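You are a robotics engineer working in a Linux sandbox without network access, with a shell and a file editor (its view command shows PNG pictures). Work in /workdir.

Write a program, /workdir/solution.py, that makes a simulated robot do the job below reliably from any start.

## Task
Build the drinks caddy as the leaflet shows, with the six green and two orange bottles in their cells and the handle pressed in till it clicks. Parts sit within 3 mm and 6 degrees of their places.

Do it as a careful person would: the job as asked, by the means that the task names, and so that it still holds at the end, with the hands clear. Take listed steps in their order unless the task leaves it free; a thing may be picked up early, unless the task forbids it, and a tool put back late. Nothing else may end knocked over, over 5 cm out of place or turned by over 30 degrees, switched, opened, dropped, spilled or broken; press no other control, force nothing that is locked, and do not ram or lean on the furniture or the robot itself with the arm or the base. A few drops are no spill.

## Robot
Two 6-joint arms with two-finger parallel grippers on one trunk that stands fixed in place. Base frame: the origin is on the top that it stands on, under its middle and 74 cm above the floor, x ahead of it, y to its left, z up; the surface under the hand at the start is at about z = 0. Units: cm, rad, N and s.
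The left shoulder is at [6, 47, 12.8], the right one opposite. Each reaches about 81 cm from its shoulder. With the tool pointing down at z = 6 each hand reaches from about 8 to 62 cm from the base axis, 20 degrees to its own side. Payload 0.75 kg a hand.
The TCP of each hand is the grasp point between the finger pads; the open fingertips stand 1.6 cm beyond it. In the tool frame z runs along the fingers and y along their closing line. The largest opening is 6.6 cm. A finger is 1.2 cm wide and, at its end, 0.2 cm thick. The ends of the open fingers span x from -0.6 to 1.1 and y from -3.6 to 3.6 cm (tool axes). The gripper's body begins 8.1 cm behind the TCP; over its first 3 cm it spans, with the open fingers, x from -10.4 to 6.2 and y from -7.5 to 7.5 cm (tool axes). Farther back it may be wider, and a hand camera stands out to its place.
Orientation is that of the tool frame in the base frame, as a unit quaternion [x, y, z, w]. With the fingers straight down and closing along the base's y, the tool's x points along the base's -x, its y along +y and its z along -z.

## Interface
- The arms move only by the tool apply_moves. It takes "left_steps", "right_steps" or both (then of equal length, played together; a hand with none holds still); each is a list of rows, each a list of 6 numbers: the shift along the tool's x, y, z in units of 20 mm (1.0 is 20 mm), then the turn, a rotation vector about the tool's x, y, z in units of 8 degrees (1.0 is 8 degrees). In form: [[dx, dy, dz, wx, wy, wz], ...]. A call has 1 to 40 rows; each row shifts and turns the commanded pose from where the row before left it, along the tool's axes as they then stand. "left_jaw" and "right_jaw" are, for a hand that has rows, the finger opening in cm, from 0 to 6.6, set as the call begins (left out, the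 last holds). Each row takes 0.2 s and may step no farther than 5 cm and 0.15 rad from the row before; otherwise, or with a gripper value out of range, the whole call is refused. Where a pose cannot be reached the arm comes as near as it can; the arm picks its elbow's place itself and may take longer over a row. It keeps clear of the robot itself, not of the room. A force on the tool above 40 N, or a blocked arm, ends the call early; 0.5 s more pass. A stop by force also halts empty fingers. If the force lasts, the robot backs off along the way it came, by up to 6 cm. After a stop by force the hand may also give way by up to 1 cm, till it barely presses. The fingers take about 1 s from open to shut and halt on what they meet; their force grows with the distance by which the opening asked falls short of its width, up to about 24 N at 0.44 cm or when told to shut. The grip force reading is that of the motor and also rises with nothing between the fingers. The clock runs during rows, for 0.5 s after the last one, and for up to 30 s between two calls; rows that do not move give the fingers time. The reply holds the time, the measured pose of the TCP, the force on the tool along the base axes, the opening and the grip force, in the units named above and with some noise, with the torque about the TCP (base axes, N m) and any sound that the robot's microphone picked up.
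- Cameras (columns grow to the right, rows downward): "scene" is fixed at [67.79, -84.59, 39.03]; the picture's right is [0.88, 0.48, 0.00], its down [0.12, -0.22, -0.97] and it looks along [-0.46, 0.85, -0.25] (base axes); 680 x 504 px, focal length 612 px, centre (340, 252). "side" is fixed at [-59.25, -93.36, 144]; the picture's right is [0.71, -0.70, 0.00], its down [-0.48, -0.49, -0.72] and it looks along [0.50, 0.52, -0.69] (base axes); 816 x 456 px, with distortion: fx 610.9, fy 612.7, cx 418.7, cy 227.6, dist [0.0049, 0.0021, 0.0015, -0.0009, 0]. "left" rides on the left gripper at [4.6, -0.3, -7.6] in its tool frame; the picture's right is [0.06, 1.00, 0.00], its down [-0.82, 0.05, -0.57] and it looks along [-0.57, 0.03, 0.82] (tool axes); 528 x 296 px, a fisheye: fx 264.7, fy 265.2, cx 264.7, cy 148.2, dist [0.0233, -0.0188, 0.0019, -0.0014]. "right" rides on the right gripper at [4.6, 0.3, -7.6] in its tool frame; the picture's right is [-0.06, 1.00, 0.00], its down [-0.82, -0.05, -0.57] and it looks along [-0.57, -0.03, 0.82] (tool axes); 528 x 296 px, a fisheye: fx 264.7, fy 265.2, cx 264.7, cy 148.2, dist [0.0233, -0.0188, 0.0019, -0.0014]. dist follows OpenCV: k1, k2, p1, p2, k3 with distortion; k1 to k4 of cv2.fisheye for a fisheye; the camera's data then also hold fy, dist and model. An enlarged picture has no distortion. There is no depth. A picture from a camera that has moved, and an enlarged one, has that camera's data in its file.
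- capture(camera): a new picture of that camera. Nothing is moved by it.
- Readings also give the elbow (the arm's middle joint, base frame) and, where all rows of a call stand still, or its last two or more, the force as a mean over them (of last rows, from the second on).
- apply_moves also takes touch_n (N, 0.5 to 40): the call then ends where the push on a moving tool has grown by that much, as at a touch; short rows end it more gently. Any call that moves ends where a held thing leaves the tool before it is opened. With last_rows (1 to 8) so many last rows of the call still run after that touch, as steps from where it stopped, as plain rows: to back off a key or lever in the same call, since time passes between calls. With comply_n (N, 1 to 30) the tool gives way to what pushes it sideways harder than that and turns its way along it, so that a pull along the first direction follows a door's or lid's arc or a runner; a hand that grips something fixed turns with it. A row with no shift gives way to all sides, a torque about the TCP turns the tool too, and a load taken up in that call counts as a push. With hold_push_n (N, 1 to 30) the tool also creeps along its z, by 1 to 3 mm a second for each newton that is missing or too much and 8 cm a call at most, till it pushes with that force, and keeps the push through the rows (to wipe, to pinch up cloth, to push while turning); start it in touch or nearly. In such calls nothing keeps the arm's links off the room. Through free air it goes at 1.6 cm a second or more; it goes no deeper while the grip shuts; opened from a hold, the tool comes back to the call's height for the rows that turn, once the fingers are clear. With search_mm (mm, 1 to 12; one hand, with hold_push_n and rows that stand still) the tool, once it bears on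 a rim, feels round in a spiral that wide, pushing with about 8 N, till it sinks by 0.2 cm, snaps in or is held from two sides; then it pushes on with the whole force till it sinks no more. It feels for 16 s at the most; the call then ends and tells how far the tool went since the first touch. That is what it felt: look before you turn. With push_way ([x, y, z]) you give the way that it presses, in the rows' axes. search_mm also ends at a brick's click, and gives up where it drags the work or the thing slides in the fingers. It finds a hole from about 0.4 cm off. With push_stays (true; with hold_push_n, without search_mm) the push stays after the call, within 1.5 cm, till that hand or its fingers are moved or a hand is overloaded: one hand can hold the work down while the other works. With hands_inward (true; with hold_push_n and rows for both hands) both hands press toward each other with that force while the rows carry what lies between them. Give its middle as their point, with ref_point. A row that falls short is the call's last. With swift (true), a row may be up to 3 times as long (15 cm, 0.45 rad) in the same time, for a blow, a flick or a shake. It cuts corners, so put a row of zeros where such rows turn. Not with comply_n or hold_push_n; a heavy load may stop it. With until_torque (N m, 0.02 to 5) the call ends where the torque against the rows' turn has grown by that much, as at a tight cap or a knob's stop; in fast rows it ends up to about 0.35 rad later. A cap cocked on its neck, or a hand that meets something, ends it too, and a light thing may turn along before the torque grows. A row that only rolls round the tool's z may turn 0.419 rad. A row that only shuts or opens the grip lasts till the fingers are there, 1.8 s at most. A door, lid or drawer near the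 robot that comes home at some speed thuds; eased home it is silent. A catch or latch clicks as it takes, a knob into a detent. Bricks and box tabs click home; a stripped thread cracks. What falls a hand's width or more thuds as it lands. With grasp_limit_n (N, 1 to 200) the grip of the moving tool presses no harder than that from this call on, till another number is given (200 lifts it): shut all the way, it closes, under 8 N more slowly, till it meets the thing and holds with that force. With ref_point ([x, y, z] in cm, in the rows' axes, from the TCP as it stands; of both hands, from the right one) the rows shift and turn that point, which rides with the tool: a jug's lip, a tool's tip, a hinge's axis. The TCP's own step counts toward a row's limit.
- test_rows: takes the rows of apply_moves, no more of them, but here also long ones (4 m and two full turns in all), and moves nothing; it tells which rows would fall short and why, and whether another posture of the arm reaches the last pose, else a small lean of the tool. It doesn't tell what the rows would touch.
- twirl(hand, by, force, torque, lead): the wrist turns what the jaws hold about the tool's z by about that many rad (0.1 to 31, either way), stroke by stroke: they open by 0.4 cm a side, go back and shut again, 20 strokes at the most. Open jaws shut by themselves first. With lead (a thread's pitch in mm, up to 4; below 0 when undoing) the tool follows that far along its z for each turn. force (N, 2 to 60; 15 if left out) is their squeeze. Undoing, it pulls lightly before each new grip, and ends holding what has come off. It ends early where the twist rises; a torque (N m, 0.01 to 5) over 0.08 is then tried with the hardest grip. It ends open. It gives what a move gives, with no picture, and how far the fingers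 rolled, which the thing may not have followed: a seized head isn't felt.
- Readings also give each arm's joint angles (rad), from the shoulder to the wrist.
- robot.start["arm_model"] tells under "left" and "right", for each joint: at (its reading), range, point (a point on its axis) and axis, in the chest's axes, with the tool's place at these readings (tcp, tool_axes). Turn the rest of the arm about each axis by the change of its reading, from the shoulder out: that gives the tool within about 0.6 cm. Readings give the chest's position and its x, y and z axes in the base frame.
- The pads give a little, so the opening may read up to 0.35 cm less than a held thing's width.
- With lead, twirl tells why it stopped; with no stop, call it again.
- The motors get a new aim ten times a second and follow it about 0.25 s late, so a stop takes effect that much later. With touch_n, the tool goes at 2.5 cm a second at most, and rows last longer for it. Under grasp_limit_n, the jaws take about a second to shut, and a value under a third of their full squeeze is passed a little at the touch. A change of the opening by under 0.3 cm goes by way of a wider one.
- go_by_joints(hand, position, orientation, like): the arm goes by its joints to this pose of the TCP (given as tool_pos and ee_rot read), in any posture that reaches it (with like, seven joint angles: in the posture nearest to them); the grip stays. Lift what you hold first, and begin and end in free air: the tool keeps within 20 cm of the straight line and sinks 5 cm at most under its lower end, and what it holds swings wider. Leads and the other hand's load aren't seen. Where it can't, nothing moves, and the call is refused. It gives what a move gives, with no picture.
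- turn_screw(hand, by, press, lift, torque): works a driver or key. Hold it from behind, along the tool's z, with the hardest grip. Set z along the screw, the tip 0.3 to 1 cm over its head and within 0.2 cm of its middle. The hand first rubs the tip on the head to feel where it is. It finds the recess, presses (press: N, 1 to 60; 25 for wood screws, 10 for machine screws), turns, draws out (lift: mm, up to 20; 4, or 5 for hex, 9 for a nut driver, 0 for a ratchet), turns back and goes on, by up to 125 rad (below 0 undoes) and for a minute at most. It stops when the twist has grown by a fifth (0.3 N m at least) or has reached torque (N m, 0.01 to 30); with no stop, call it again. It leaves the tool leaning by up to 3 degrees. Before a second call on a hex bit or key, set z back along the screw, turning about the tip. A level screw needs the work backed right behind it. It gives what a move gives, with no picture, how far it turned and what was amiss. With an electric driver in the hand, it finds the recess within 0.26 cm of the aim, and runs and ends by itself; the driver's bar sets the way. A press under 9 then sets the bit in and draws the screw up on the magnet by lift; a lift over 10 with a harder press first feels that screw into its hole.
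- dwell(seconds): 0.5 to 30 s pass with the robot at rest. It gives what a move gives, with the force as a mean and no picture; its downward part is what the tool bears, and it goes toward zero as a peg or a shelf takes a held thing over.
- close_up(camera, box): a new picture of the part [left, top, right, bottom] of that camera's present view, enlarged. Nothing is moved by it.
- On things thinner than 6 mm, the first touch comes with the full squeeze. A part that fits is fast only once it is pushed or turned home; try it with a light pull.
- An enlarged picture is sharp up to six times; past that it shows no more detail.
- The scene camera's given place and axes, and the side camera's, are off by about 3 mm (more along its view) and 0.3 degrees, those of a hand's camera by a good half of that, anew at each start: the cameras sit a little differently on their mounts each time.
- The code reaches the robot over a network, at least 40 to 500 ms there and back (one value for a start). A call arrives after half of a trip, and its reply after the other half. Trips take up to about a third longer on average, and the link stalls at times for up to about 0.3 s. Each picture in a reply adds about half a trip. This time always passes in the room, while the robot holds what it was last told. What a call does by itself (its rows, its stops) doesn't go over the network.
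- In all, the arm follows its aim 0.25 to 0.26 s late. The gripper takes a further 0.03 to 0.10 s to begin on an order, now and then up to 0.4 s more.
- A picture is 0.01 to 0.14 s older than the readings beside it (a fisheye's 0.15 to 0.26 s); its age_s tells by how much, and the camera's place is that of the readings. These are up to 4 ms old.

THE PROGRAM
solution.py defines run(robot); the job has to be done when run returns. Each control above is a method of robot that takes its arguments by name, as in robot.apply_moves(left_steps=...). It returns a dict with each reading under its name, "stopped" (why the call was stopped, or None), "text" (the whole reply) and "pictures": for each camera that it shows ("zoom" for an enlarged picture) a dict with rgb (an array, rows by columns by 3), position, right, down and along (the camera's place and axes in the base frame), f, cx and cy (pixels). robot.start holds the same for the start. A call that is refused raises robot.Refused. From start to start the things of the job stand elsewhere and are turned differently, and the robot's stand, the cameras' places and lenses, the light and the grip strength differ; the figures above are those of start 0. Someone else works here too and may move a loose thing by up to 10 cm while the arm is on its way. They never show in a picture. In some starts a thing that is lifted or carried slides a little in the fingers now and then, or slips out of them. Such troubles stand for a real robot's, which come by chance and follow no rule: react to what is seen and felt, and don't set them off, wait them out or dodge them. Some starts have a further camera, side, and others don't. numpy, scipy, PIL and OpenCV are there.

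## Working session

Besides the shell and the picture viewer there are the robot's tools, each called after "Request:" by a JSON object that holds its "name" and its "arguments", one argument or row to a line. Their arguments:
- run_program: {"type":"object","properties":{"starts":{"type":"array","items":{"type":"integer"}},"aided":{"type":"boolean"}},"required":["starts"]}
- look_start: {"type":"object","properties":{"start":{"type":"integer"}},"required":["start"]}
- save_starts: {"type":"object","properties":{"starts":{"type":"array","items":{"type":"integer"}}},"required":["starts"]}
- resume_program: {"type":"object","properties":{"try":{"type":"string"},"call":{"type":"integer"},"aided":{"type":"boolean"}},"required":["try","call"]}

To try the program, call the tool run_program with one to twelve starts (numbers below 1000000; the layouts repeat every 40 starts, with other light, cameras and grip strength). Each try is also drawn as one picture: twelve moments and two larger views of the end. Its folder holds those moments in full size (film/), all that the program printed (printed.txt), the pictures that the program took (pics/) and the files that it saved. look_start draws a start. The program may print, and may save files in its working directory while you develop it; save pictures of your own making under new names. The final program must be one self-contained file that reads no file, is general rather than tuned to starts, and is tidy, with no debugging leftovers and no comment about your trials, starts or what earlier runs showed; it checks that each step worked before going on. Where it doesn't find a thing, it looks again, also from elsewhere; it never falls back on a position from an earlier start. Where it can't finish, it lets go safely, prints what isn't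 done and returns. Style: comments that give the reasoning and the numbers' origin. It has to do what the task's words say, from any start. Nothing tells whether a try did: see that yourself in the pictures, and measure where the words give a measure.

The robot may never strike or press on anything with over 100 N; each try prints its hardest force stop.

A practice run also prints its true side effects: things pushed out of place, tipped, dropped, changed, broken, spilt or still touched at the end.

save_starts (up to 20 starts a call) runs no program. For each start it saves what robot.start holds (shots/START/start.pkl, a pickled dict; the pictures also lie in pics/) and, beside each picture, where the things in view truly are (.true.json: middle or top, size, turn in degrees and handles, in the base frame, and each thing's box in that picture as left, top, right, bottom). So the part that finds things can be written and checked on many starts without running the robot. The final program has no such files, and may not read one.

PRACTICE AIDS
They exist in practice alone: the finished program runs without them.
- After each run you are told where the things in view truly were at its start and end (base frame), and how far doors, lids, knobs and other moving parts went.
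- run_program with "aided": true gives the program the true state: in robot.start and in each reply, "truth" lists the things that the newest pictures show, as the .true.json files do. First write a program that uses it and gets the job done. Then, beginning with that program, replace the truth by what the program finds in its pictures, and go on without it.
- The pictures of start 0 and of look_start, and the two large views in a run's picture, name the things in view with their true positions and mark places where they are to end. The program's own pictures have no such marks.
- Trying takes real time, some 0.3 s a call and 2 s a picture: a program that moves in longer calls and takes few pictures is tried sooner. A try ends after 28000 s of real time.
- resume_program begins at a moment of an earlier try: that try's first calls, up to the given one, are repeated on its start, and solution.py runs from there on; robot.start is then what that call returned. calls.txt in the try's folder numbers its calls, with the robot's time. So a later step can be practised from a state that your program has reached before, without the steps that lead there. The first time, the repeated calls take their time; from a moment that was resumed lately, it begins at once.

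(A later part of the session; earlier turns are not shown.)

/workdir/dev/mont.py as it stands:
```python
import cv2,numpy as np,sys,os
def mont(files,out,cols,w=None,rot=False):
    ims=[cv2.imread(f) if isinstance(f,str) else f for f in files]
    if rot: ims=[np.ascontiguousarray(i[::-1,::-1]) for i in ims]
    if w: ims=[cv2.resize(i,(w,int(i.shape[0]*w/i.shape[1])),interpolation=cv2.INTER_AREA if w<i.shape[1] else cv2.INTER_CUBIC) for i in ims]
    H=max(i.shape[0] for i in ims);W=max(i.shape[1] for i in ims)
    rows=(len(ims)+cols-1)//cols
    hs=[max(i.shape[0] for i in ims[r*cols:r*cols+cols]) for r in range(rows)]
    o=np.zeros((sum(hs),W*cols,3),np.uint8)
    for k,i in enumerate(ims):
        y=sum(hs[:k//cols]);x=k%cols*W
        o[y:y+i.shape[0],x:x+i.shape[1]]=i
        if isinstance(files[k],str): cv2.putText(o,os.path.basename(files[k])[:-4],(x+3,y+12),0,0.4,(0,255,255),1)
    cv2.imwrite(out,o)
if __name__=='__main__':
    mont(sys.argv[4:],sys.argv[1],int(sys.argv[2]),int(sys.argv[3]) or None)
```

View /workdir/runs/018_start167/film.png

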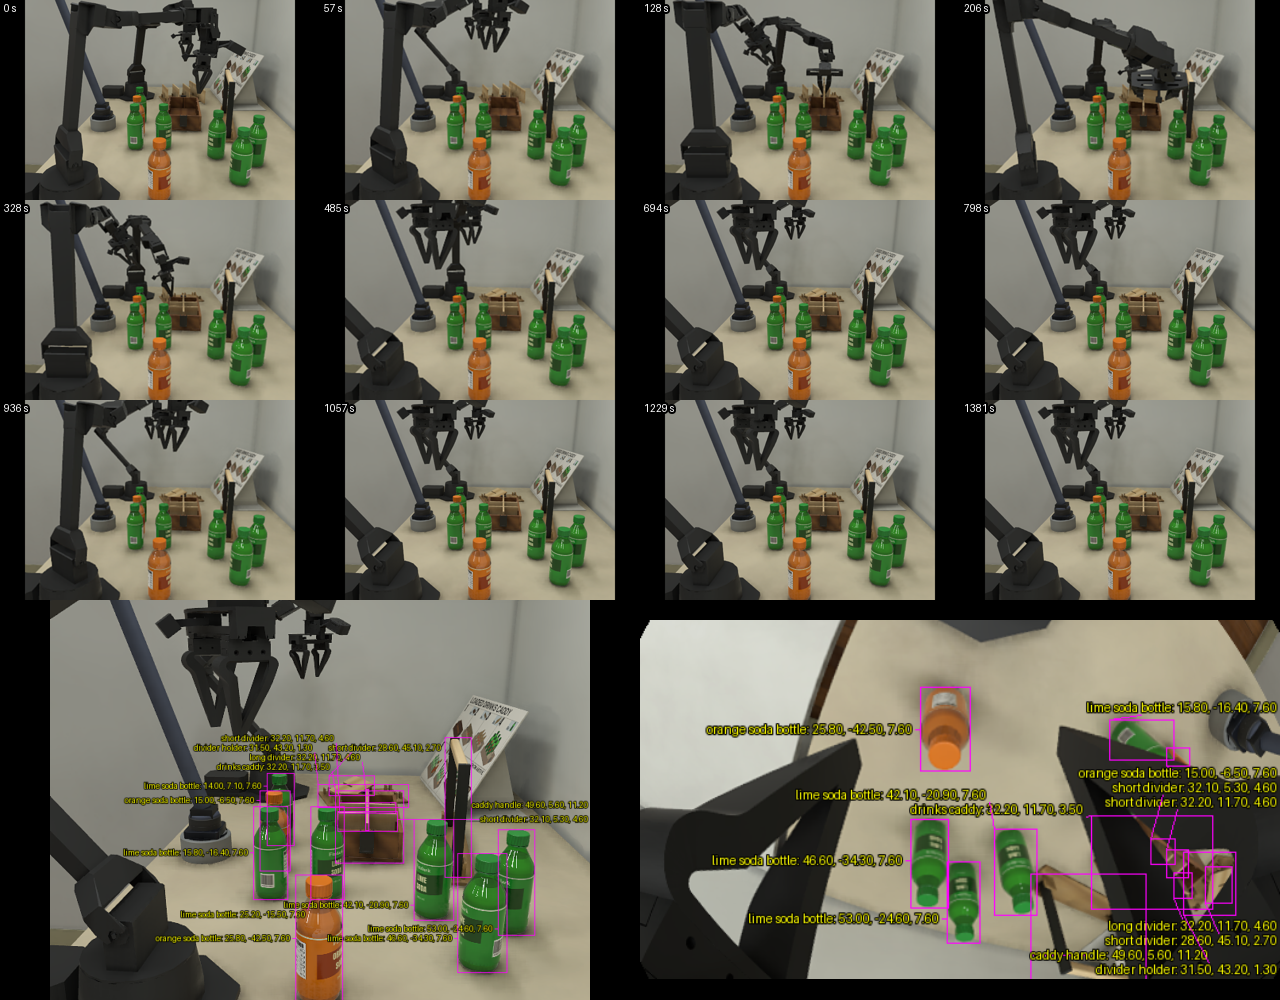

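```bash
cd /workdir && sed -n '846,875p' runs/018_start161/notes.txt | cut -c1-170; echo ----; grep -n -B22 -A3 "TROUBLE the left arm stopped" runs/018_start167/notes.txt | cut -c1-330
```

```text
[524] MOVE handle right 5.09 [43.74 -0.51] [27.98  3.56] [-2.    0.   19.45] [ 0.64  0.   -0.77] False
[524]   route right 3 136.26 18.43 [2.25 1.81] 1.68
[524]   lookouts 23 -0.05
[524] INJECT shift handle holder [ 0.43 -6.07  0.  ]
[524]   route right 2 46.58 38.64 [4.56 3.08] 3.08
[528]   fit handle holder loosen 0.07 [44.19 -6.57  0.05] [ 0.01 -0.    1.  ]
[528]   fit handle holder loosen 0.35 [43.31 -5.72  0.07] [ 0.01 -0.    1.  ]
[528]   fit handle loosen 0.23 [43.29 -5.73  0.88] [ 0. -0.  1.]
[528]   fit handle loosen 0.35 [41.97 -2.02  2.22] [0.02 0.03 1.  ]
[528]   route right 2 37.26 9.99 [0.69 2.92] 0.69
[532]   fit handle holder loosen 0.23 [43.29 -5.42  0.04] [0.01 0.   1.  ]
[532]   fit handle holder loosen 0.38 [43.34 -0.65  0.03] [0.01 0.   1.  ]
[532]   fit handle loosen 0.27 [41.82  2.57  2.22] [0.01 0.03 1.  ]
[532]   fit handle loosen 0.40 [43.98  2.89  0.5 ] [0.02 0.09 1.  ]
[532]   route right 1 22.70 19.86 [3.17 2.92] 2.92
[536]   fit handle loosen 0.23 [43.98  2.89  0.5 ] [0.02 0.09 1.  ]
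[536]   fit handle loosen 0.45 [44.15 -0.03  0.61] [-0.01 -0.01  1.  ]
[536]   settle [-4.54  0.14  3.27] [-0.03  6.    1.29]
[538]   settle [-0.04  0.02  0.13] [-0.18  0.39  0.13]
[540]   settle [-0.16 -0.01 -0.11] [ 0.02 -0.12 -0.19]
[541]   settle [-0.09  0.08  0.04] [-0.09 -0.26  0.01]
[542] grip handle 1.74 [ 0.09 -0.   -0.04  0.    0.   -0.  ] [-0.02 -0.08 -0.11  0.    0.   -0.  ]
[543]   route right 2 55.88 23.05 [1.49 4.97] 1.49
[548]   fit caddy loosen 0.68 [27.98  3.56 -0.  ] [-0. -0.  1.]
[548]   fit caddy loosen 0.68 [27.99  3.56 -0.  ] [-0. -0.  1.]
[548]   fit handle loosen 0.66 [28.05  3.37 20.48] [0.   0.01 1.  ]
[548]   fit handle loosen 0.66 [28.05  3.36 20.49] [0.   0.01 1.  ]
[548]   fit handle loosen 0.66 [28.05  3.36 20.5 ] [0.   0.01 1.  ]
[548]   miss [-0.19 -0.11 17.39  0.27  0.38 -0.68] hold [-0.01 -0.01 -0.42 -0.04  0.92  0.61]
[548]   route right 2 77.94 26.68 [5.   1.81] 1.81
----
237-[134]   fit green bottle loosen 0.65 [ 53.08 -24.34   0.02] [ 0. -0.  1.]
238-[134]   fit green bottle loosen 0.65 [ 53.08 -24.33   0.02] [ 0. -0.  1.]
239-[134]   fit green bottle loosen 0.52 [ 15.85 -16.25   0.01] [-0. -0.  1.]
240-[134]   fit green bottle loosen 0.51 [ 15.86 -16.25   0.01] [-0. -0.  1.]
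241-[134]   fit green bottle loosen 0.51 [14.06  7.28  0.02] [-0. -0.  1.]
242-[134]   fit green bottle loosen 0.51 [14.06  7.32  0.02] [-0. -0.  1.]
243-[134]   fit green bottle loosen 0.56 [ 42.15 -20.69  -0.01] [ 0. -0.  1.]
244-[134]   fit green bottle loosen 0.57 [ 42.15 -20.69  -0.01] [ 0. -0.  1.]
245-[134]   fit green bottle loosen 0.57 [ 25.33 -15.31  -0.01] [-0. -0.  1.]
246-[134]   fit green bottle loosen 0.56 [ 25.34 -15.3   -0.01] [-0. -0.  1.]
247-[134]   fit orange bottle loosen 0.53 [ 25.87 -42.39  -0.01] [-0. -0.  1.]
248-[134]   fit orange bottle loosen 0.53 [ 25.87 -42.38  -0.01] [-0. -0.  1.]
249-[134]   fit orange bottle loosen 0.48 [15.08 -6.38  0.01] [-0. -0.  1.]
250-[134]   fit orange bottle loosen 0.48 [15.07 -6.38  0.01] [-0. -0.  1.]
251-[134]   fit short divider loosen 0.75 [22.86 40.93  0.8 ] [-0.  0.  1.]
252-[134]   fit short divider loosen 0.74 [22.9  40.84  0.76] [ 0.   -0.02  1.  ]
253-[134]   settle [-0.02  0.1   0.06] [-0.14  0.22 -0.78]
254-[136]   settle [-0.05  0.14 -0.05] [-0.02  0.02 -0.08]
255-[137]   settle [-0.02  0.12  0.05] [-0.1   0.08  0.03]
256-[138] grip short divider 0.53 [ 0.02 -0.   -0.05  0.   -0.   -0.  ] [ 0.03 -0.08 -0.05  0.   -0.    0.  ]
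257-[139]   route left 3 136.41 65.87 [2.07 1.78] 1.78
258-[140] STOP ['t: 351.6', "left joints allow a turn about the tool's z of: [1.571, -4.363]", 'stopped in row 9 (left hand): the held thing left the tool; the commanded pose is now the measured one'] [ 1.4 -0.2  3. ] 0.00
259:[140] TROUBLE the left arm stopped: stopped in row 9 (left hand): the held thing left the tool; the commanded pose is now the measured one
260-[149]   route right 2 101.39 88.19 [5. 5.] 5.00
261-[151]   route left 1 49.58 18.83 [5. 5.] 5.00
262-[156]   fit caddy loosen 0.65 [32.27 11.92  0.04] [-0. -0.  1.]
```

```bash
cd /workdir && cat dev/holds.py | head -50; python3 dev/holds.py runs/018_* 2>&1 | cut -c1-200 | tail -40
```

```text
"""holds.py RUNS: for each grip, the slide (cm / deg) first measured in hand; X for a loss"""
import sys,re,numpy as np
for d in sys.argv[1:]:
    out=[];want=False
    for l in open(d+'/notes.txt'):
        if '] grip ' in l: out.append(l.split()[2][0]);want=True
        if want and 'hold [' in l:
            h=np.array(re.search(r'hold \[(.*)\]',l).group(1).split(),float);want=False
            a,b=np.linalg.norm(h[:3]),np.linalg.norm(h[3:])
            if a>.3 or b>2.5: out[-1]+='%.1f/%d'%(a,b)
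        if 'STOP' in l and 'left the tool' in l: out[-1]+='X';want=False
        if 'JAM' in l: out[-1]+='J'
        if 'GONE' in l: out.append('GONE')
    print(d[5:],' '.join(out))
018_start160 l s s s g g g g g g o o h
018_start161 l s s0.4/0 s g0.4/0 g g g GONE g g o oX o h0.4/1
018_start163 l s s s g g g g0.3/0 g g g o o h
018_start165 l s s s g g g g g g o o h
018_start166 l2.4/0 s0.1/4 s s g g g g g g g0.4/0 g g g o o o o h
018_start167 l s0.2/4 s0.2/6 sX
018_start168 l l s0.3/1 s s g g g g g g g o o h
018_start169 l s s s g g g g g g o o h
018_start170 l s s0.1/3 s g g g g g g o o h
018_start171 l s s s g g g g g g o o o h
018_start176 l s s s g g g g g g g0.1/3 g o o h
018_start177 l s s s g g g g g g o o h
```

```bash
cd /workdir && python3 dev/holds.py runs/01[4567]_* 2>&1 | cut -c1-200 | grep -E "X|[1-9]\.[0-9]/|J" ; cat dev/slips.py; python3 dev/slips.py runs/017_start1{30,36,45} runs/018_start16{1,7} 2>&1 | cut -c1-220
```

```text
017_start125 lJ s s1.6/3 s1.8/7 g g g g g g o o h
017_start130 l s s s g0.7/0J g g g0.6/0 g g o oX o h h hJ hX
017_start132 lJ s0.1/3 s s g g g g g g o o h h hJ h
017_start136 l s s s gX g g g gX g g g g gX h gX
017_start145 l s s0.1/3 s0.1/3 s gX g g g g gJ g o o h
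"""slips.py RUNS: readings round each loss of a held thing"""
import pickle,sys,numpy as np
for d in sys.argv[1:]:
    L=pickle.load(open(d+'/log.pkl','rb'))
    for i,(n,a,r) in enumerate(L):
        if r.get('stopped') and 'left the tool' in r['stopped']:
            s='left' if 'left_steps' in a else 'right'
            print(d,i,r['stopped'][:30])
            j=i
            while L[j-1][1].get(s+'_jaw')==0 or 'left_steps' not in L[j-1][1] and 'right_steps' not in L[j-1][1]: j-=1
            for n,a,r in L[j:i+2]:
                if s+'_steps' in a: print('   t %.1f rows %d z %.2f w %.2f F %.1f'%(r['t'],len(a[s+'_steps']),r[s+'_tool_pos'][2],r[s+'_width'],r[s+'_finger_force']),r[s+'_ft_force'],r[s+'_torque'],[k for k in r if 'heard' in k])
runs/017_start130 453 stopped in row 1 (right hand):
   t 982.6 rows 6 z 14.68 w 2.95 F 25.1 [0.2, 1.7, 4.1] [-0.09, 0.1, -0.06] []
   t 984.2 rows 4 z 17.05 w 0.94 F 0.1 [0.4, -0.9, -3.7] [0.09, -0.07, 0.04] []
   t 985.8 rows 32 z 17.32 w 0.00 F 19.4 [1.2, -0.8, 1.7] [0.0, 0.04, 0.05] []
   t 988.4 rows 6 z 17.27 w 5.62 F 0.1 [1.8, -0.6, 1.3] [0.0, 0.01, 0.02] []
runs/017_start130 667 stopped in row 10 (left hand):
   t 1508.5 rows 6 z 19.45 w 1.73 F 24.9 [6.6, -4.6, 3.2] [0.04, 0.08, -0.09] []
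   t 1511.1 rows 10 z 25.02 w 0.00 F 19.2 [-6.7, 3.9, -2.9] [-0.05, -0.04, 0.01] []
   t 1513.5 rows 8 z 25.94 w 0.00 F 18.6 [10.4, -7.2, 3.2] [0.08, 0.11, 0.02] []
runs/017_start136 172 stopped in row 9 (right hand):
   t 401.6 rows 6 z 15.21 w 2.92 F 25.1 [2.0, 0.3, -0.2] [0.04, -0.08, -0.11] []
   t 403.2 rows 4 z 17.35 w 2.92 F 24.9 [0.4, -0.1, -6.2] [-0.06, -0.15, -0.05] []
   t 406.5 rows 34 z 34.37 w 0.00 F 19.8 [0.3, 0.3, 2.9] [0.03, 0.07, 0.03] []
   t 409.0 rows 6 z 34.28 w 5.62 F 0.0 [0.5, -0.6, 2.6] [-0.02, 0.03, 0.05] []
runs/017_start136 297 stopped in row 1 (left hand): 
   t 653.1 rows 6 z 14.27 w 2.96 F 25.3 [0.2, 10.4, -0.2] [-0.05, 0.02, -0.01] []
   t 654.6 rows 4 z 16.77 w 0.00 F 18.9 [-0.8, 11.0, -2.7] [-0.1, 0.05, 0.06] []
   t 656.2 rows 40 z 16.89 w 0.00 F 19.1 [-0.3, -0.9, 0.9] [0.12, 0.0, -0.01] []
   t 658.9 rows 6 z 16.88 w 5.58 F 0.1 [-0.6, 3.6, -1.1] [0.02, 0.03, 0.02] []
runs/017_start136 435 stopped in row 1 (right hand):
   t 919.1 rows 6 z 14.88 w 2.85 F 25.5 [-9.4, -5.7, 0.5] [-0.02, -0.16, -0.1] []
   t 920.8 rows 5 z 18.59 w 0.00 F 19.3 [-1.8, -1.3, -3.2] [0.04, -0.06, -0.04] []
   t 923.2 rows 40 z 18.73 w 0.00 F 19.6 [-1.5, -0.2, 0.4] [-0.03, 0.05, 0.04] []
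   t 925.7 rows 6 z 18.76 w 5.62 F 0.0 [-2.4, -1.8, 0.7] [-0.01, 0.02, -0.03] []
runs/017_start136 468 stopped in row 13 (right hand)
   t 1005.0 rows 6 z 14.96 w 2.81 F 25.3 [-6.3, -5.1, 2.2] [0.01, 0.04, 0.1] []
   t 1006.7 rows 5 z 16.92 w 2.81 F 25.2 [1.2, 1.4, -7.2] [0.0, -0.04, -0.1] []
   t 1016.8 rows 40 z 37.51 w 2.81 F 24.5 [-0.3, -0.5, -0.2] [-0.06, 0.01, -0.06] []
   t 1020.3 rows 13 z 18.81 w 0.00 F 17.7 [-0.2, -0.7, 1.4] [-0.06, 0.03, 0.0] []
runs/017_start145 214 stopped in row 7 (right hand):
   t 630.6 rows 6 z 14.60 w 2.96 F 23.4 [-0.5, -1.9, 1.2] [0.14, 0.01, 0.03] []
   t 632.4 rows 4 z 16.58 w 2.96 F 23.0 [-0.6, 1.4, -6.2] [0.08, -0.05, -0.02] []
   t 635.4 rows 25 z 29.51 w 0.00 F 18.4 [0.6, 1.3, 2.5] [-0.08, 0.05, 0.04] []
   t 638.2 rows 6 z 29.37 w 5.64 F 0.1 [1.1, 0.2, 2.6] [-0.1, 0.03, 0.05] []
runs/018_start167 140 stopped in row 9 (left hand): 
   t 346.1 rows 6 z 5.56 w 0.53 F 26.3 [2.9, 1.3, 0.1] [-0.06, -0.04, -0.06] []
   t 348.4 rows 8 z 9.47 w 0.53 F 26.1 [-0.1, -0.4, -4.4] [-0.04, 0.0, 0.06] []
   t 351.6 rows 35 z 24.30 w 0.00 F 19.3 [1.4, -0.2, 3.0] [0.08, 0.07, 0.1] []
   t 353.9 rows 6 z 24.27 w 2.20 F 0.0 [1.7, -2.2, 3.1] [0.06, 0.07, 0.08] []
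```

```bash
cd /workdir && cat src/c_view.py; sed -n '140,160p' runs/018_start167/calls.txt; ls runs/018_start167/pics | sed -n '60,100p' | tr '\n' ' '
```

```text
# --------------------------------------------------------------------------
# Pictures, and fitting a shape's outline to the edges in one
# --------------------------------------------------------------------------

class Lens:
    """Maps points in a camera's frame (right, down, along) to pixels."""

    def __init__(self, picture):
        self.height, self.width = picture["rgb"].shape[:2]
        self.focus = np.array([picture["f"], picture.get("fy", picture["f"])])
        # The given centre counts from a pixel's corner, arrays from its middle.
        self.centre = np.array([picture["cx"], picture["cy"]]) - 0.5
        self.model = picture.get("model")
        self.dist = picture.get("dist")

    def project(self, points):
        depth = np.maximum(points[..., 2:], 1e-3)
        flat = points[..., :2] / depth
        if self.model == "fisheye":
            radius = np.maximum(norm(flat, axis=-1, keepdims=True), 1e-9)
            angle = np.arctan(radius)
            flat = flat * angle / radius * np.polyval(np.r_[self.dist[::-1], 1], angle ** 2)
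        elif self.dist is not None:
            k1, k2, p1, p2, k3 = self.dist
            flat = np.clip(flat, -2, 2)
            square = (flat ** 2).sum(-1, keepdims=True)
            skew = np.array([p2, p1])
            flat = flat * (np.polyval([k3, k2, k1, 1], square) + 2 * (flat @ skew)[..., None]) + square * skew
        return flat * self.focus + self.centre

    def shows(self, pixels, border=3):
        return ((pixels >= border) & (pixels < np.array([self.width, self.height]) - 1 - border)).all(-1)

    def box_round(self, pixels, margin):
        """A box to enlarge, within the six times that are sharp; None if it would gain little."""
        size = np.array([self.width, self.height])
        span = np.clip(np.ptp(pixels, axis=0) + 2 * margin, self.width / 6, size)
        span = np.minimum(np.maximum(span, 0.6 * span.max()), size)
        corner = np.clip((pixels.min(0) + pixels.max(0) - span) / 2, 0, size - span)
        return [int(value) for value in np.r_[corner, corner + span]] if span[0] < 0.7 * self.width else None


def sample(image, pixels):
    """Values of an image at an M x N x 2 array of pixel positions."""
    return cv2.remap(image, np.ascontiguousarray(pixels, np.float32), None, cv2.INTER_LINEAR,
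                     borderMode=cv2.BORDER_REPLICATE)


def ramp(values, zero, one):
    return np.clip((values - zero) / (one - zero), 0, 1)


def tints(rgb):
    """Log ratios red/green and green/blue, which shade and exposure leave alone."""
    logs = np.log(rgb + 6.0)
    return logs[..., :2] - logs[..., 1:]


class Picture:
    """A picture with maps of how well each pixel suits each colour."""

    def __init__(self, picture, table_tint):
        self.lens = Lens(picture)
        # Blur mixes amounts of light, which go about with the square of a pixel's value;
        # only in those terms does an edge stay where it is.
        self.light = cv2.GaussianBlur(np.asarray(picture["rgb"], np.float32) ** 2, (0, 0), 0.7)
        self.rgb = np.sqrt(self.light)
        grey = self.rgb.mean(2)
        self.bright = np.percentile(grey[::4, ::4], 92)
        # Tints count from the table's, which takes out the camera's colour cast.
        red, yellow = np.moveaxis(tints(self.rgb) - np.float32(table_tint), 2, 0)
        light = grey / self.bright
        # In these terms pale wood lies along rust = 0.03 and the caddy along rust = 0.18; orange
        # is as warm as the caddy's shaded parts, but lighter.
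        warm, rust = red + yellow, red - 0.52 * yellow
        plain = ramp(np.abs(red), 0.2, 0.1)
        self.colours = {
            "green": ramp(-red, 0.12, 0.35),
            "orange": np.maximum(ramp(red, 0.2, 0.35) * ramp(warm * light, 0.18, 0.36), ramp(red, 0.5, 0.7)),
            "brown": ramp(rust, 0.05, 0.12) * ramp(warm, 0.08, 0.2) * ramp(warm * light, 0.55, 0.35),
            "wood": ramp(np.abs(rust - 0.03), 0.12, 0.06) * ramp(warm, 0.06, 0.16) * ramp(warm, 0.8, 0.6),
            "black": plain * ramp(light, 0.5, 0.32),
            "white": plain * ramp(light, 0.35, 0.5) * ramp(-warm, 0.05, 0.11),
            "table": plain * ramp(light, 0.35, 0.5) * ramp(np.abs(warm), 0.11, 0.05),
        }

    def edges_across(self, pixels, normals, outline, reach, stride):
        """Looks for edges along each normal, up to reach steps of stride pixels either way.

        Gives, for each point and step, how clear an edge there is (0 to 1) and its offset in pixels.
        """
        steps = np.arange(-reach - 2, reach + 3) * stride
        line = pixels[:, None] + steps[:, None] * normals[:, None]
        aside = normals[:, None, ::-1] * [1, -1] * max(stride, 1.2)
        light = self.light if stride <= 1 else cv2.GaussianBlur(self.light, (0, 0), 0.5 * stride)
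        left, middle, right = (sample(light, line + k * aside) for k in (-1, 0, 1))
        profile = (left + middle + right) / 3
        slope = norm(profile[:, 2:] - profile[:, :-2], axis=2)
        # A stripe is no step but a narrow peak, plainest in blue.
        stripe = outline.kind[:, None] == STRIPE
        peaks = cv2.morphologyEx(cv2.blur(profile[..., 2], (3, 1)), cv2.MORPH_TOPHAT, np.ones((1, 13)))
        slope = np.where(stripe, 2 * peaks[:, 1:-1], slope)
        before, here, after = slope[:, :-2], slope[:, 1:-1], slope[:, 2:]
        peak = (here >= before) & (here > after)
        offsets = steps[2:-2] + stride * peak * (before - after) / np.minimum(2 * (before + after) - 4 * here, -1e-6)
        # Clear means a step of a tenth in brightness, running the way the model's edge runs.
        level = np.sqrt(norm(profile[:, 2:-2], axis=2)) + 1
        contrast = (here / (2 * level * (level + 0.23 * self.bright))) ** 2
        crossing = norm(left - right, axis=2)[:, 2:-2] / (here + 1e-6)
        clear = peak * contrast / (contrast + 0.045 ** 2) * ramp(crossing, 0.9, 0.4)
        for colour in set(outline.colour):
            mine = outline.colour == colour
            suits = sample(self.colours[colour], line[mine])
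            inside = np.maximum(suits[:, :-4], suits[:, 1:-3])
            outside = np.maximum(suits[:, 4:], suits[:, 3:-1])
            clear[mine] *= 0.1 + 0.9 * np.choose(outline.kind[mine, None],
                                                 (np.minimum(inside, outside), inside, suits.max(1, keepdims=True)))
        return clear, offsets


class Trace:
    """A shape's visible outline at one pose in a picture, and how it moves with that pose."""

    def __init__(self, lens, shape, placed, hidden, spacing=4.0):
        outline = shape.outline(inverse(placed)[:3, 3])
        outline = outline[lens.shows(lens.project(apply(placed, outline.points)))]
        pixels = lens.project(apply(placed, outline.points))
        motion = np.stack([lens.project(apply(placed, outline.points + 0.01 * axis)) - pixels
                           for axis in (X, Y, Z)], axis=2) / 0.01
        along = np.einsum("npk,nk->np", motion, outline.along)
        # Thin the points out to an even spacing in the picture.
        marks = np.cumsum(norm(along, axis=1)) * EDGE_STEP // spacing
        keep = np.flatnonzero(np.diff(marks, prepend=0) > 0)
        keep = keep[~hidden(outline.points[keep])]
        self.outline, self.pixels, motion = outline[keep], pixels[keep], motion[keep]
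        normals = unit(along[keep, ::-1] * [1, -1])
        gain = np.einsum("np,npk->nk", normals, motion)
        sign = np.where((gain * self.outline.outward).sum(1) < 0, -1, 1)[:, None]
        self.normals, gain = normals * sign, gain * sign
        self.slop = shape.slop * norm(gain, axis=1)             # in pixels
        self.jacobian = np.c_[gain, np.cross(self.outline.points, gain)]

    def weights(self, found):
        """Inverse variances; the points of one edge share a bias, so together they count as less than one."""
        count = np.bincount(self.outline.edge, found)[self.outline.edge]
        bias = np.hypot(0.3, self.slop * np.where(self.outline.kind == CREASE, 2, 1))
        return found / (0.7 ** 2 + 2 * count * bias ** 2)


class Match:
    """The pose that a picture gives a shape, with the information it holds on it."""

    def __init__(self, placed, information, pull, support, count):
        self.placed, self.information, self.pull = placed, information, pull
        self.support, self.count = support, count


def nearest_edges(clear, offsets, expected, width):
    """For each point, the clearest edge near its expected offset: weight and offset."""
    weight = clear * np.exp(-0.5 * ((offsets - expected[:, None]) / width[:, None]) ** 2)
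    best = weight.argmax(1)[:, None]
    return np.take_along_axis(weight, best, 1)[:, 0], np.take_along_axis(offsets, best, 1)[:, 0]


def settle(trace, clear, offsets, twist, prior, prior_twist, widths):
    """Least squares on the nearest edges, with a tolerance that narrows from pass to pass."""
    for width in widths:
        found, target = nearest_edges(clear, offsets, trace.jacobian @ twist, np.hypot(width, 2 * trace.slop))
        weighted = trace.jacobian.T * trace.weights(found)
        information = weighted @ trace.jacobian
        twist = np.linalg.solve(information + prior, weighted @ target + prior @ prior_twist)
    return twist, found, information, weighted @ target


def likely_twists(picture, trace, spread, rng, draws=1500):
    """Searches the whole spread of a pose for the places where most of the outline lies on edges.

    Each draw pins the least certain point to one of the edges near it, which
    narrows down the other points, and goes on so till all are pinned.
    """
    jacobian, prior = trace.jacobian, np.linalg.inv(spread)
    sigma = np.sqrt(np.einsum("nk,kl,nl->n", jacobian, spread, jacobian))
    span = 3 * np.percentile(sigma, 90) + 3
    stride = max(1.0, span / 50)
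    reach = int(span / stride)
    clear, offsets = picture.edges_across(trace.pixels, trace.normals, trace.outline, reach, stride)
    soft = np.pad(cv2.GaussianBlur(clear, (7, 1), 1.2), ((0, 0), (1, 1)))
    best = [np.zeros(6)]
    for _ in range(6):
        twists, left = np.zeros((draws // 6, 6)), spread.copy()
        for _ in range(9):
            variance = np.einsum("nk,kl,nl->n", jacobian, left, jacobian)
            point = np.argmax(variance * rng.random(len(variance)) ** 2 * clear.max(1))
            total = variance[point] + (0.7 * stride) ** 2
            gap = offsets[point] - (twists @ jacobian[point])[:, None]
            odds = np.cumsum((clear[point] ** 2 + 0.002) * np.exp(-0.5 * gap ** 2 / total) + 1e-30, axis=1)
            chosen = (odds < rng.random((len(odds), 1)) * odds[:, -1:]).sum(1)
            gain = left @ jacobian[point] / total
            twists += gap[np.arange(len(gap)), chosen][:, None] * gain
            left -= np.outer(gain, gain) * total
        columns = np.clip(np.rint(twists @ jacobian.T / stride).astype(int) + reach + 1, 0, 2 * reach + 2)
        best += list(twists[np.argsort(-soft[np.arange(len(soft)), columns].sum(1))[:2]])
    results = [settle(trace, clear, offsets, twist, prior, np.zeros(6), stride * np.array([2.5, 1.8, 1.2]))[:2]
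               for twist in best]
    results.sort(key=lambda r: 0.5 * r[0] @ prior @ r[0] - r[1].sum())
    distinct = []
    for twist, _ in results:
        if all(np.abs(jacobian @ (twist - other)).max() > 3 * stride for other in distinct):
            distinct.append(twist)
    return distinct[:3], stride


def match_outline(picture, shape, expected, spread, hidden):
    """Fits a shape near its expected pose in the camera's frame; None if too little of it is in view.

    spread is the covariance of that pose in the shape's own axes, and hidden
    tells which points of the shape lie behind other things.
    """
    trace = Trace(picture.lens, shape, expected, hidden)
    if len(trace.pixels) < 12:
        return None
    prior = np.linalg.inv(spread)
    starts, stride = likely_twists(picture, trace, spread, np.random.default_rng(0))
    best, best_score = None, -np.inf
    for twist in starts:
        placed = expected
        for widths in ((3.0 * stride, 2.0 * stride, 1.5), (1.8, 1.2, 1.0)):
            placed = placed @ twist_pose(twist)
            trace = Trace(picture.lens, shape, placed, hidden)
            if len(trace.pixels) < 12:
                break
            clear, offsets = picture.edges_across(trace.pixels, trace.normals, trace.outline, int(2.5 * widths[0]), 1.0)
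            back = twist_of(inverse(placed) @ expected)
            twist, found, information, pull = settle(trace, clear, offsets, np.zeros(6), prior, back, widths)
        else:
            score = (found - 0.2).sum() - 0.5 * (twist - back) @ prior @ (twist - back)
            if score > best_score:
                best_score = score
                best = Match(placed @ twist_pose(twist), information, pull - information @ twist,
                             found.mean(), len(found))
    return best
140 351.6 s apply_moves
141 353.9 s apply_moves
142 354.1 s close_up
143 354.4 s close_up
144 354.8 s close_up
145 355.1 s close_up
146 355.4 s close_up
147 355.8 s close_up
148 356.1 s close_up
149 356.4 s close_up
150 365.2 s apply_moves
151 366.1 s go_by_joints
152 369.6 s apply_moves
153 369.8 s capture
154 370.1 s capture
155 370.4 s capture
156 370.7 s capture
157 381.5 s apply_moves
158 381.7 s capture
159 385.2 s apply_moves
160 385.4 s capture
082_zoom.png 083_zoom.json 083_zoom.png 087_scene.json 087_scene.png 088_zoom.json 088_zoom.png 089_side.json 089_side.png 099_zoom.json 099_zoom.png 100_zoom.json 100_zoom.png 101_left.json 101_left.png 102_zoom.json 102_zoom.png 109_zoom.json 109_zoom.png 110_left.json 110_left.png 118_zoom.json 118_zoom.png 119_zoom.json 119_zoom.png 120_left.json 120_left.png 121_zoom.json 121_zoom.png 125_scene.json 125_scene.png 126_zoom.json 126_zoom.png 127_side.json 127_side.png 134_zoom.json 134_zoom.png 135_zoom.json 135_zoom.png 136_left.json 136_left.png 
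```

```bash
cd /workdir && ls runs/018_start167/pics | grep png | sed -n '48,80p' | tr '\n' ' '; cd runs/018_start167/pics; python3 /workdir/dev/mont.py /workdir/view/m.png 3 520 $(ls *.png | sed -n '52,69p')
```

```text
134_zoom.png 135_zoom.png 136_left.png 137_zoom.png 144_zoom.png 145_left.png 154_zoom.png 155_zoom.png 156_left.png 157_zoom.png 162_scene.png 163_zoom.png 164_side.png 172_zoom.png 174_zoom.png 175_zoom.png 176_zoom.png 177_zoom.png 178_zoom.png 179_zoom.png 180_zoom.png 184_scene.png 185_right.png 186_left.png 187_side.png 189_left.png 191_left.png 193_left.png 196_left.png 198_left.png 200_left.png 204_right.png 206_right.png 
```

View /workdir/view/m.png

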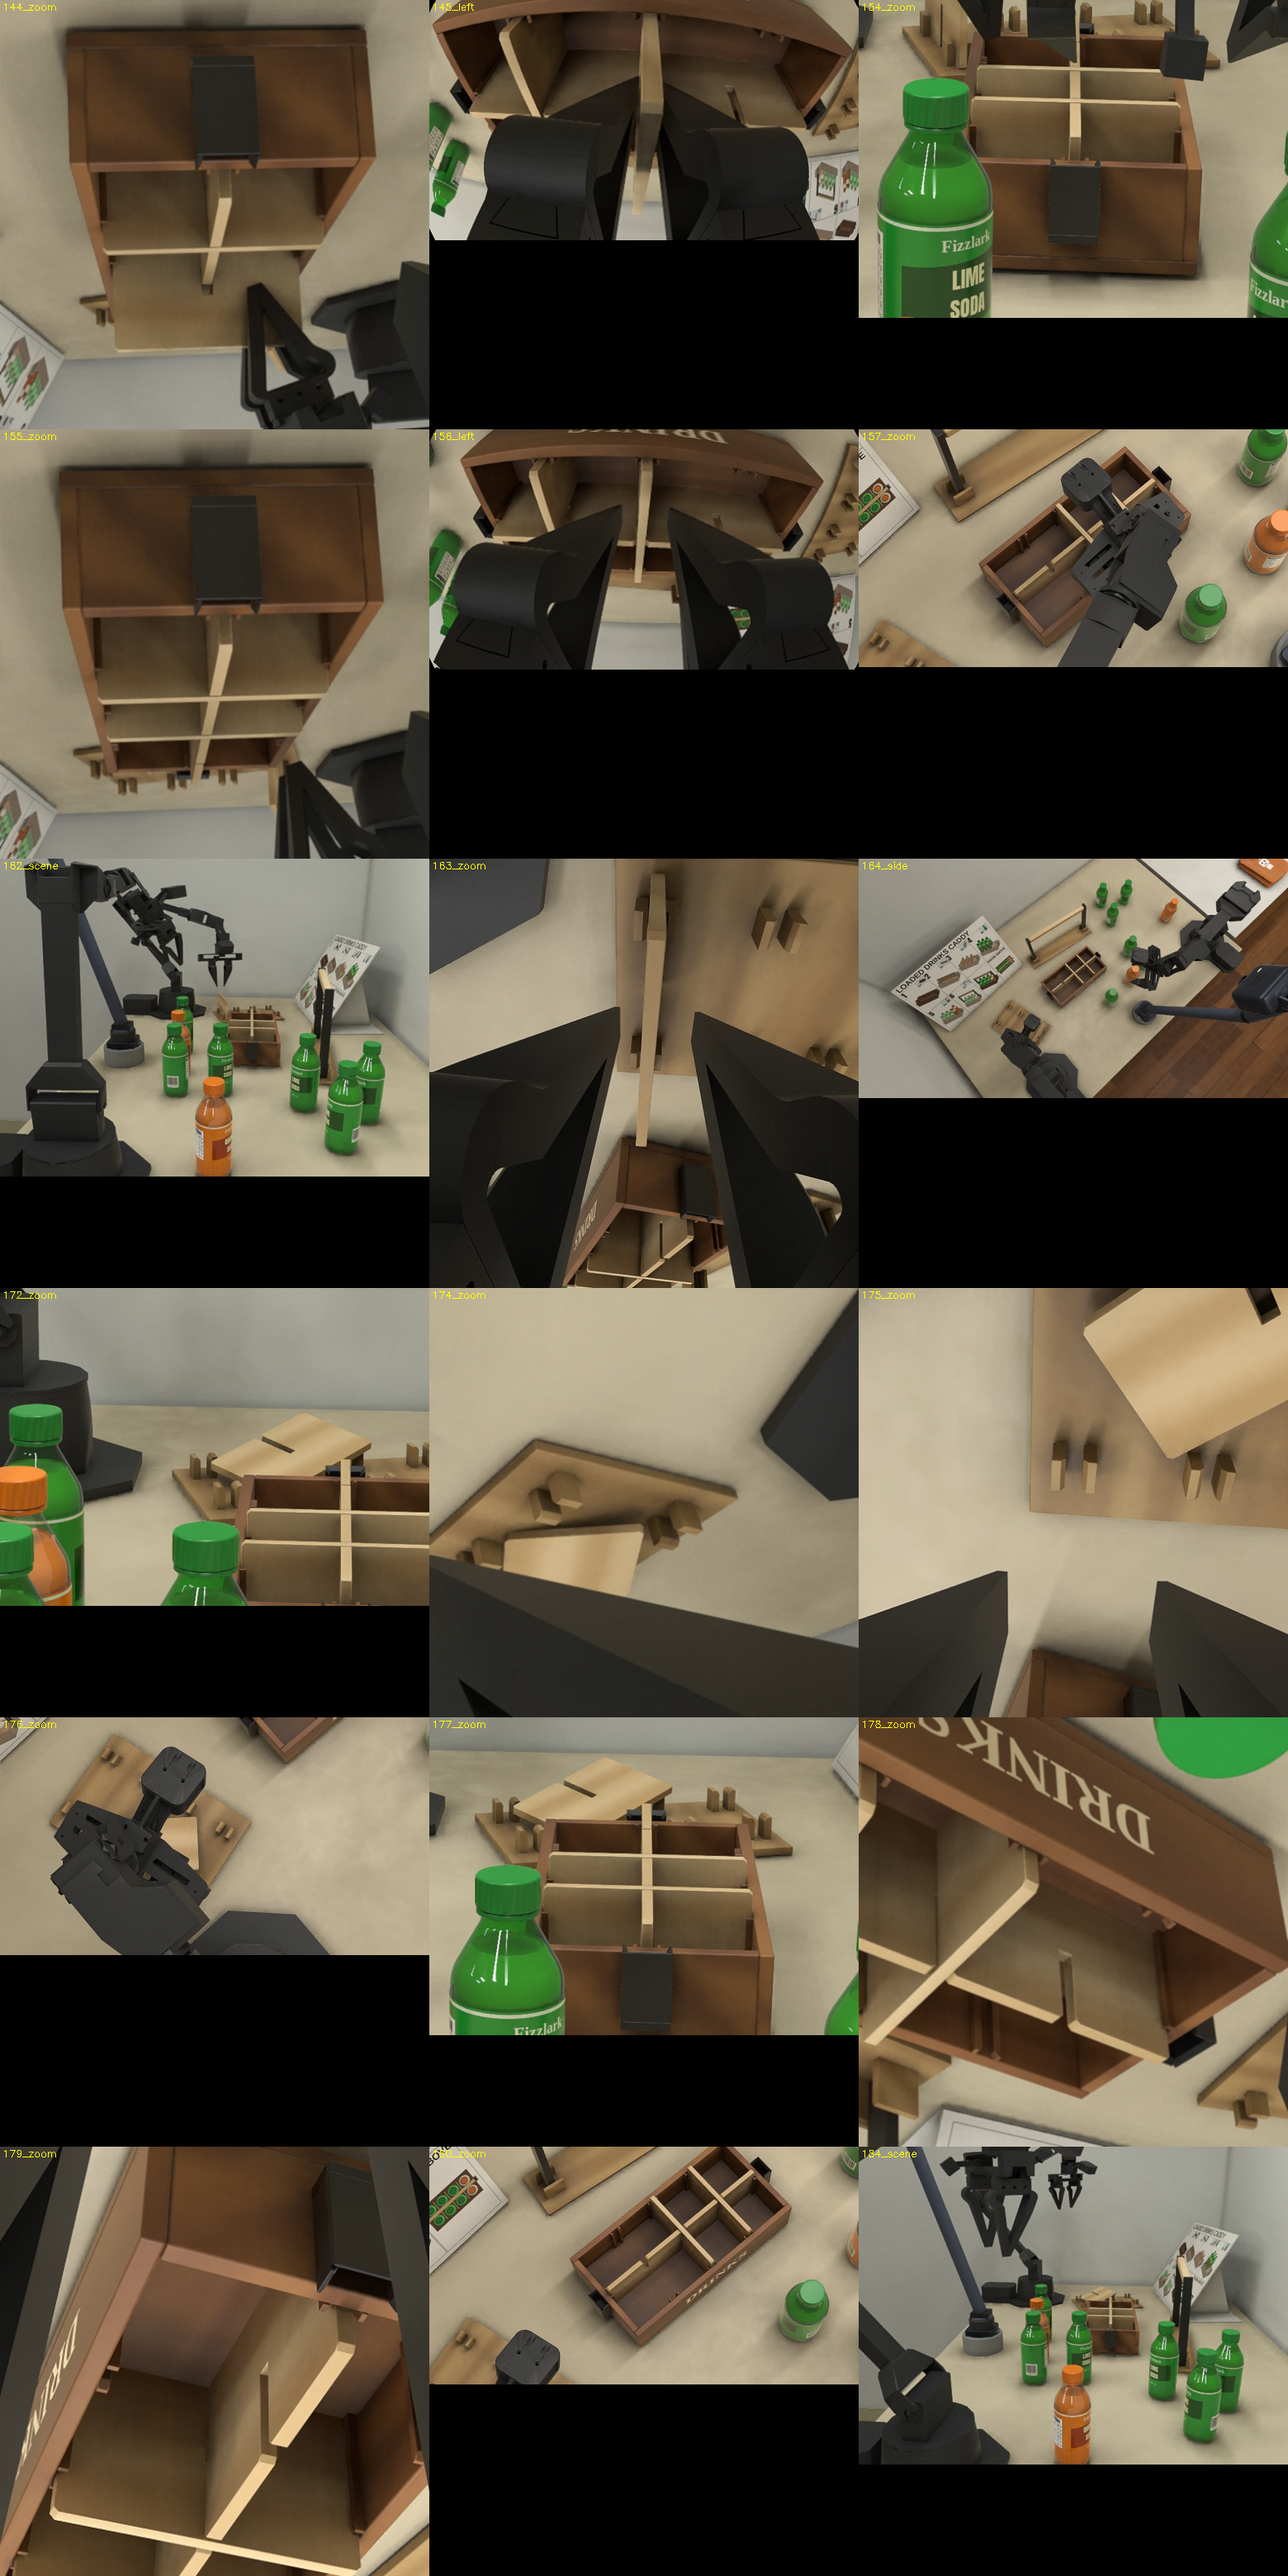

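```bash
cd /workdir && cat dev/refind.py dev/common.py; cat src/e_estimate.py; sed -n 1,93p src/a_geom.py | grep -E "^def |^import|^from|^[A-Z]+ ?[=,]"
```

```text
"""refind.py RUN CALL: redoes the look round that follows that call, from the recorded pictures"""
from det import *
d,c=sys.argv[1],int(sys.argv[2]);common.note=lambda *a:None
w,V,T=load(d);find_missing(w,V);L=load_run(d)
ST=[k for k in pickle.load(open(d+'/kept.pkl','rb')) if k[1]=='state' and k[0]>c and k[2]=='survey'][:3]
for t,(n,kn,P) in zip(w.things,ST[0][3]):
    par=w.caddy if t is not w.caddy and 'bottle' not in t.name or P[2,3]>.5 else None
    t.put(inverse(par.pose)@P if par else P,evenly(.1,.003) if t is not w.caddy else standing(.4,.01),par);t.placed=kn
common.note=lambda *a:print(*[round(x,2) if isinstance(x,(float,np.floating)) else x for x in a]) if 'loosen' not in a[2:3] else None
V=[]
for st in ST:
    for n,a,r in L[c:st[0]+1]:
        if n in('apply_moves','go_by_joints'):
            for arm in w.arms: arm.read(r)
        elif r['pictures']: V.append(View(with_rgb(list(r['pictures'].values())[0]),w.cameras[a['camera']],[arm.tool.angles for arm in w.arms]))
    c=st[0]+1;t=time.time();snap=w.estimator.snapshot()
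    confirm(w,V,w.free_standing());find_missing(w,V);find_fallen(w,V)
    print('==',len(V),'views; missing',[t.name for t in w.missing()],[(apply(t.pose,t.shape.middle),t.pose[:3,2]) for t in w.things if t.lying],'%.0fs'%(time.time()-t))
    w.estimator.restore(snap)
import sys,os,glob,json,pickle,time
sys.path.insert(0,'/workdir/dev')
for _f in sorted(glob.glob('/workdir/src/*.py')): exec(compile(open(_f).read(),_f,'exec'))
def note(*a): pass
def keep(*a): pass
from mont import mont
np.set_printoptions(precision=2,suppress=True,linewidth=170)
def load_run(d):
    L=pickle.load(open(d+'/log.pkl','rb'));fs=sorted(glob.glob(d+'/pics/*.png'),key=lambda f:int(os.path.basename(f).split('_')[0]))
    for c,p in L[0][2]['pictures'].items(): p['file']=f'{d}/pics/000_{c}.png'
    fs=[f for f in fs if not os.path.basename(f).startswith('000_')];k=0
    for n,a,r in L[1:]:
        for c,p in r['pictures'].items():
            if k<len(fs):
                assert fs[k].endswith(c+'.png'),(fs[k],c);p['file']=fs[k]
            k+=1
    return L
def with_rgb(p):
    p=dict(p);p['rgb']=np.ascontiguousarray(cv2.imread(p['file'])[...,::-1]);return p
def cam_pose(p):
    U,_,V=np.linalg.svd(np.c_[p['right'],p['down'],p['along']]);return pose(p['position'],U@V)
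nothing=lambda P:np.zeros(len(P),bool)
def draw(im,lens,shape,placed,hidden=nothing,col=(255,0,255),k=1):
    t=Trace(lens,shape,placed,hidden,4.0)
    for p in t.pixels: cv2.circle(im,tuple(np.rint(((p+.5)*k-.5)*16).astype(int)),8,col,-1,cv2.LINE_AA,4)


# --------------------------------------------------------------------------
# One Kalman filter holds everything uncertain: where the things are, where
# the cameras sit, and how the arms differ from their readings. Every outline
# matched in a picture thus also calibrates the arm that carries the camera.
# --------------------------------------------------------------------------

class Estimator:
    def __init__(self):
        self.nodes, self.covariance = [], np.zeros((0, 0))

    def enrol(self, node):
        self.nodes.append(node)
        self.covariance = np.pad(self.covariance, (0, 6))
        return slice(6 * len(self.nodes) - 6, 6 * len(self.nodes))

    def snapshot(self):
        return self.covariance.copy(), [dict(vars(node)) for node in self.nodes]

    def restore(self, snapshot):
        self.covariance = snapshot[0].copy()
        for node, state in zip(self.nodes, snapshot[1]):
            vars(node).update(state)

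    def relation(self, viewer, node):
        """A node's pose in a viewer's frame, that pose's Jacobian and its covariance."""
        placed = inverse(viewer.pose) @ node.pose
        jacobian = node.jacobian() - adjoint(inverse(placed)) @ viewer.jacobian()
        return placed, jacobian, jacobian @ self.covariance @ jacobian.T

    def update(self, viewer, node, match):
        """Takes in a match; iterated, since the first corrections are some degrees."""
        done = np.zeros(len(self.covariance))
        for _ in range(3):
            placed, jacobian, spread = self.relation(viewer, node)
            gap = twist_of(inverse(match.placed) @ placed) - jacobian @ done
            gain = self.covariance @ jacobian.T @ inverse(np.eye(6) + match.information @ spread)
            step = gain @ (match.pull - match.information @ gap) - done
            for other in self.nodes:
                other.correct(step[other.slot])
            done += step
        left = self.covariance - gain @ match.information @ jacobian @ self.covariance
        self.covariance = (left + left.T) / 2


class Node:
    """A pose relative to a parent; its error is a twist in its own axes."""

    known = True

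    def __init__(self, estimator, local, sigma, parent=None):
        self.estimator, self.slot = estimator, estimator.enrol(self)
        self.reset(local, sigma, parent)

    def reset(self, local, sigma, parent=None):
        self.local, self.parent = local, parent
        self.estimator.covariance[self.slot] = self.estimator.covariance[:, self.slot] = 0
        self.loosen(sigma)

    def loosen(self, sigma):
        self.estimator.covariance[self.slot, self.slot] += np.diag(np.square(sigma))

    @property
    def pose(self):
        return self.parent.pose @ self.local if self.parent else self.local

    def jacobian(self):
        """How the pose's twist depends on the filter's state."""
        if self.parent:
            out = adjoint(inverse(self.local)) @ self.parent.jacobian()
        else:
            out = np.zeros((6, len(self.estimator.covariance)))
        out[:, self.slot] = self.own_jacobian()
        return out

    def own_jacobian(self):
        return np.eye(6)

    def correct(self, step):
        self.local = self.local @ twist_pose(step)


class Tool(Node):
    """The tool's true pose; its six errors are the offsets of the joints from their readings."""

    def __init__(self, estimator, kinematics):
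        # The tool lies 2 to 6 degrees off its reading, mostly through the wrist.
        shoulder = Node(estimator, pose(kinematics.shoulder), evenly(0.25, 0.005))
        super().__init__(estimator, None, (0.015, 0.012, 0.012, 0.045, 0.04, 0.05), shoulder)
        self.kinematics, self.angles, self.offsets = kinematics, np.zeros(6), np.zeros(6)

    def read(self, angles):
        self.angles = angles
        self.local = self.kinematics.chain(angles + self.offsets)[0]

    def own_jacobian(self):
        return self.kinematics.jacobian(self.angles + self.offsets)

    def correct(self, step):
        self.offsets = self.offsets + step
        self.read(self.angles)


def evenly(shift, angle):
    """Uncertainty of a pose that is free in all ways."""
    return np.repeat((shift, angle), 3)


def standing(shift, yaw):
    """Uncertainty of a thing that stands on a level top."""
    return np.array((shift, shift, 0.02, 0.002, 0.002, yaw))


def gripped(shift, swing):
    """Uncertainty of a thing between flat pads that close along its y."""
    return np.array((shift, 0.04, shift, 0.008, swing, 0.008))
import collections
import contextlib
import functools
import itertools
import cv2
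import numpy as np
from scipy.optimize import linear_sum_assignment
from scipy.spatial.distance import cdist
from scipy.spatial.transform import Rotation
DEG = np.pi / 180
X, Y, Z = np.eye(3)
def turn(vector):
def turn_about(axis, angles):
def turn_vector(matrix):
def pose(place=(0, 0, 0), axes=(X, Y, Z)):
def flat_pose(x, y, yaw, z=0.0):
def yaw_of(frame):
def apply(frame, points):
def moved_balls(frame, balls):
def shifted(frame, shift):
def twist_pose(twist):
def twist_of(frame):
def adjoint(frame):
def blend(first, second, share):
def unit(vectors):
def wrap(angle, period=2 * np.pi):
```

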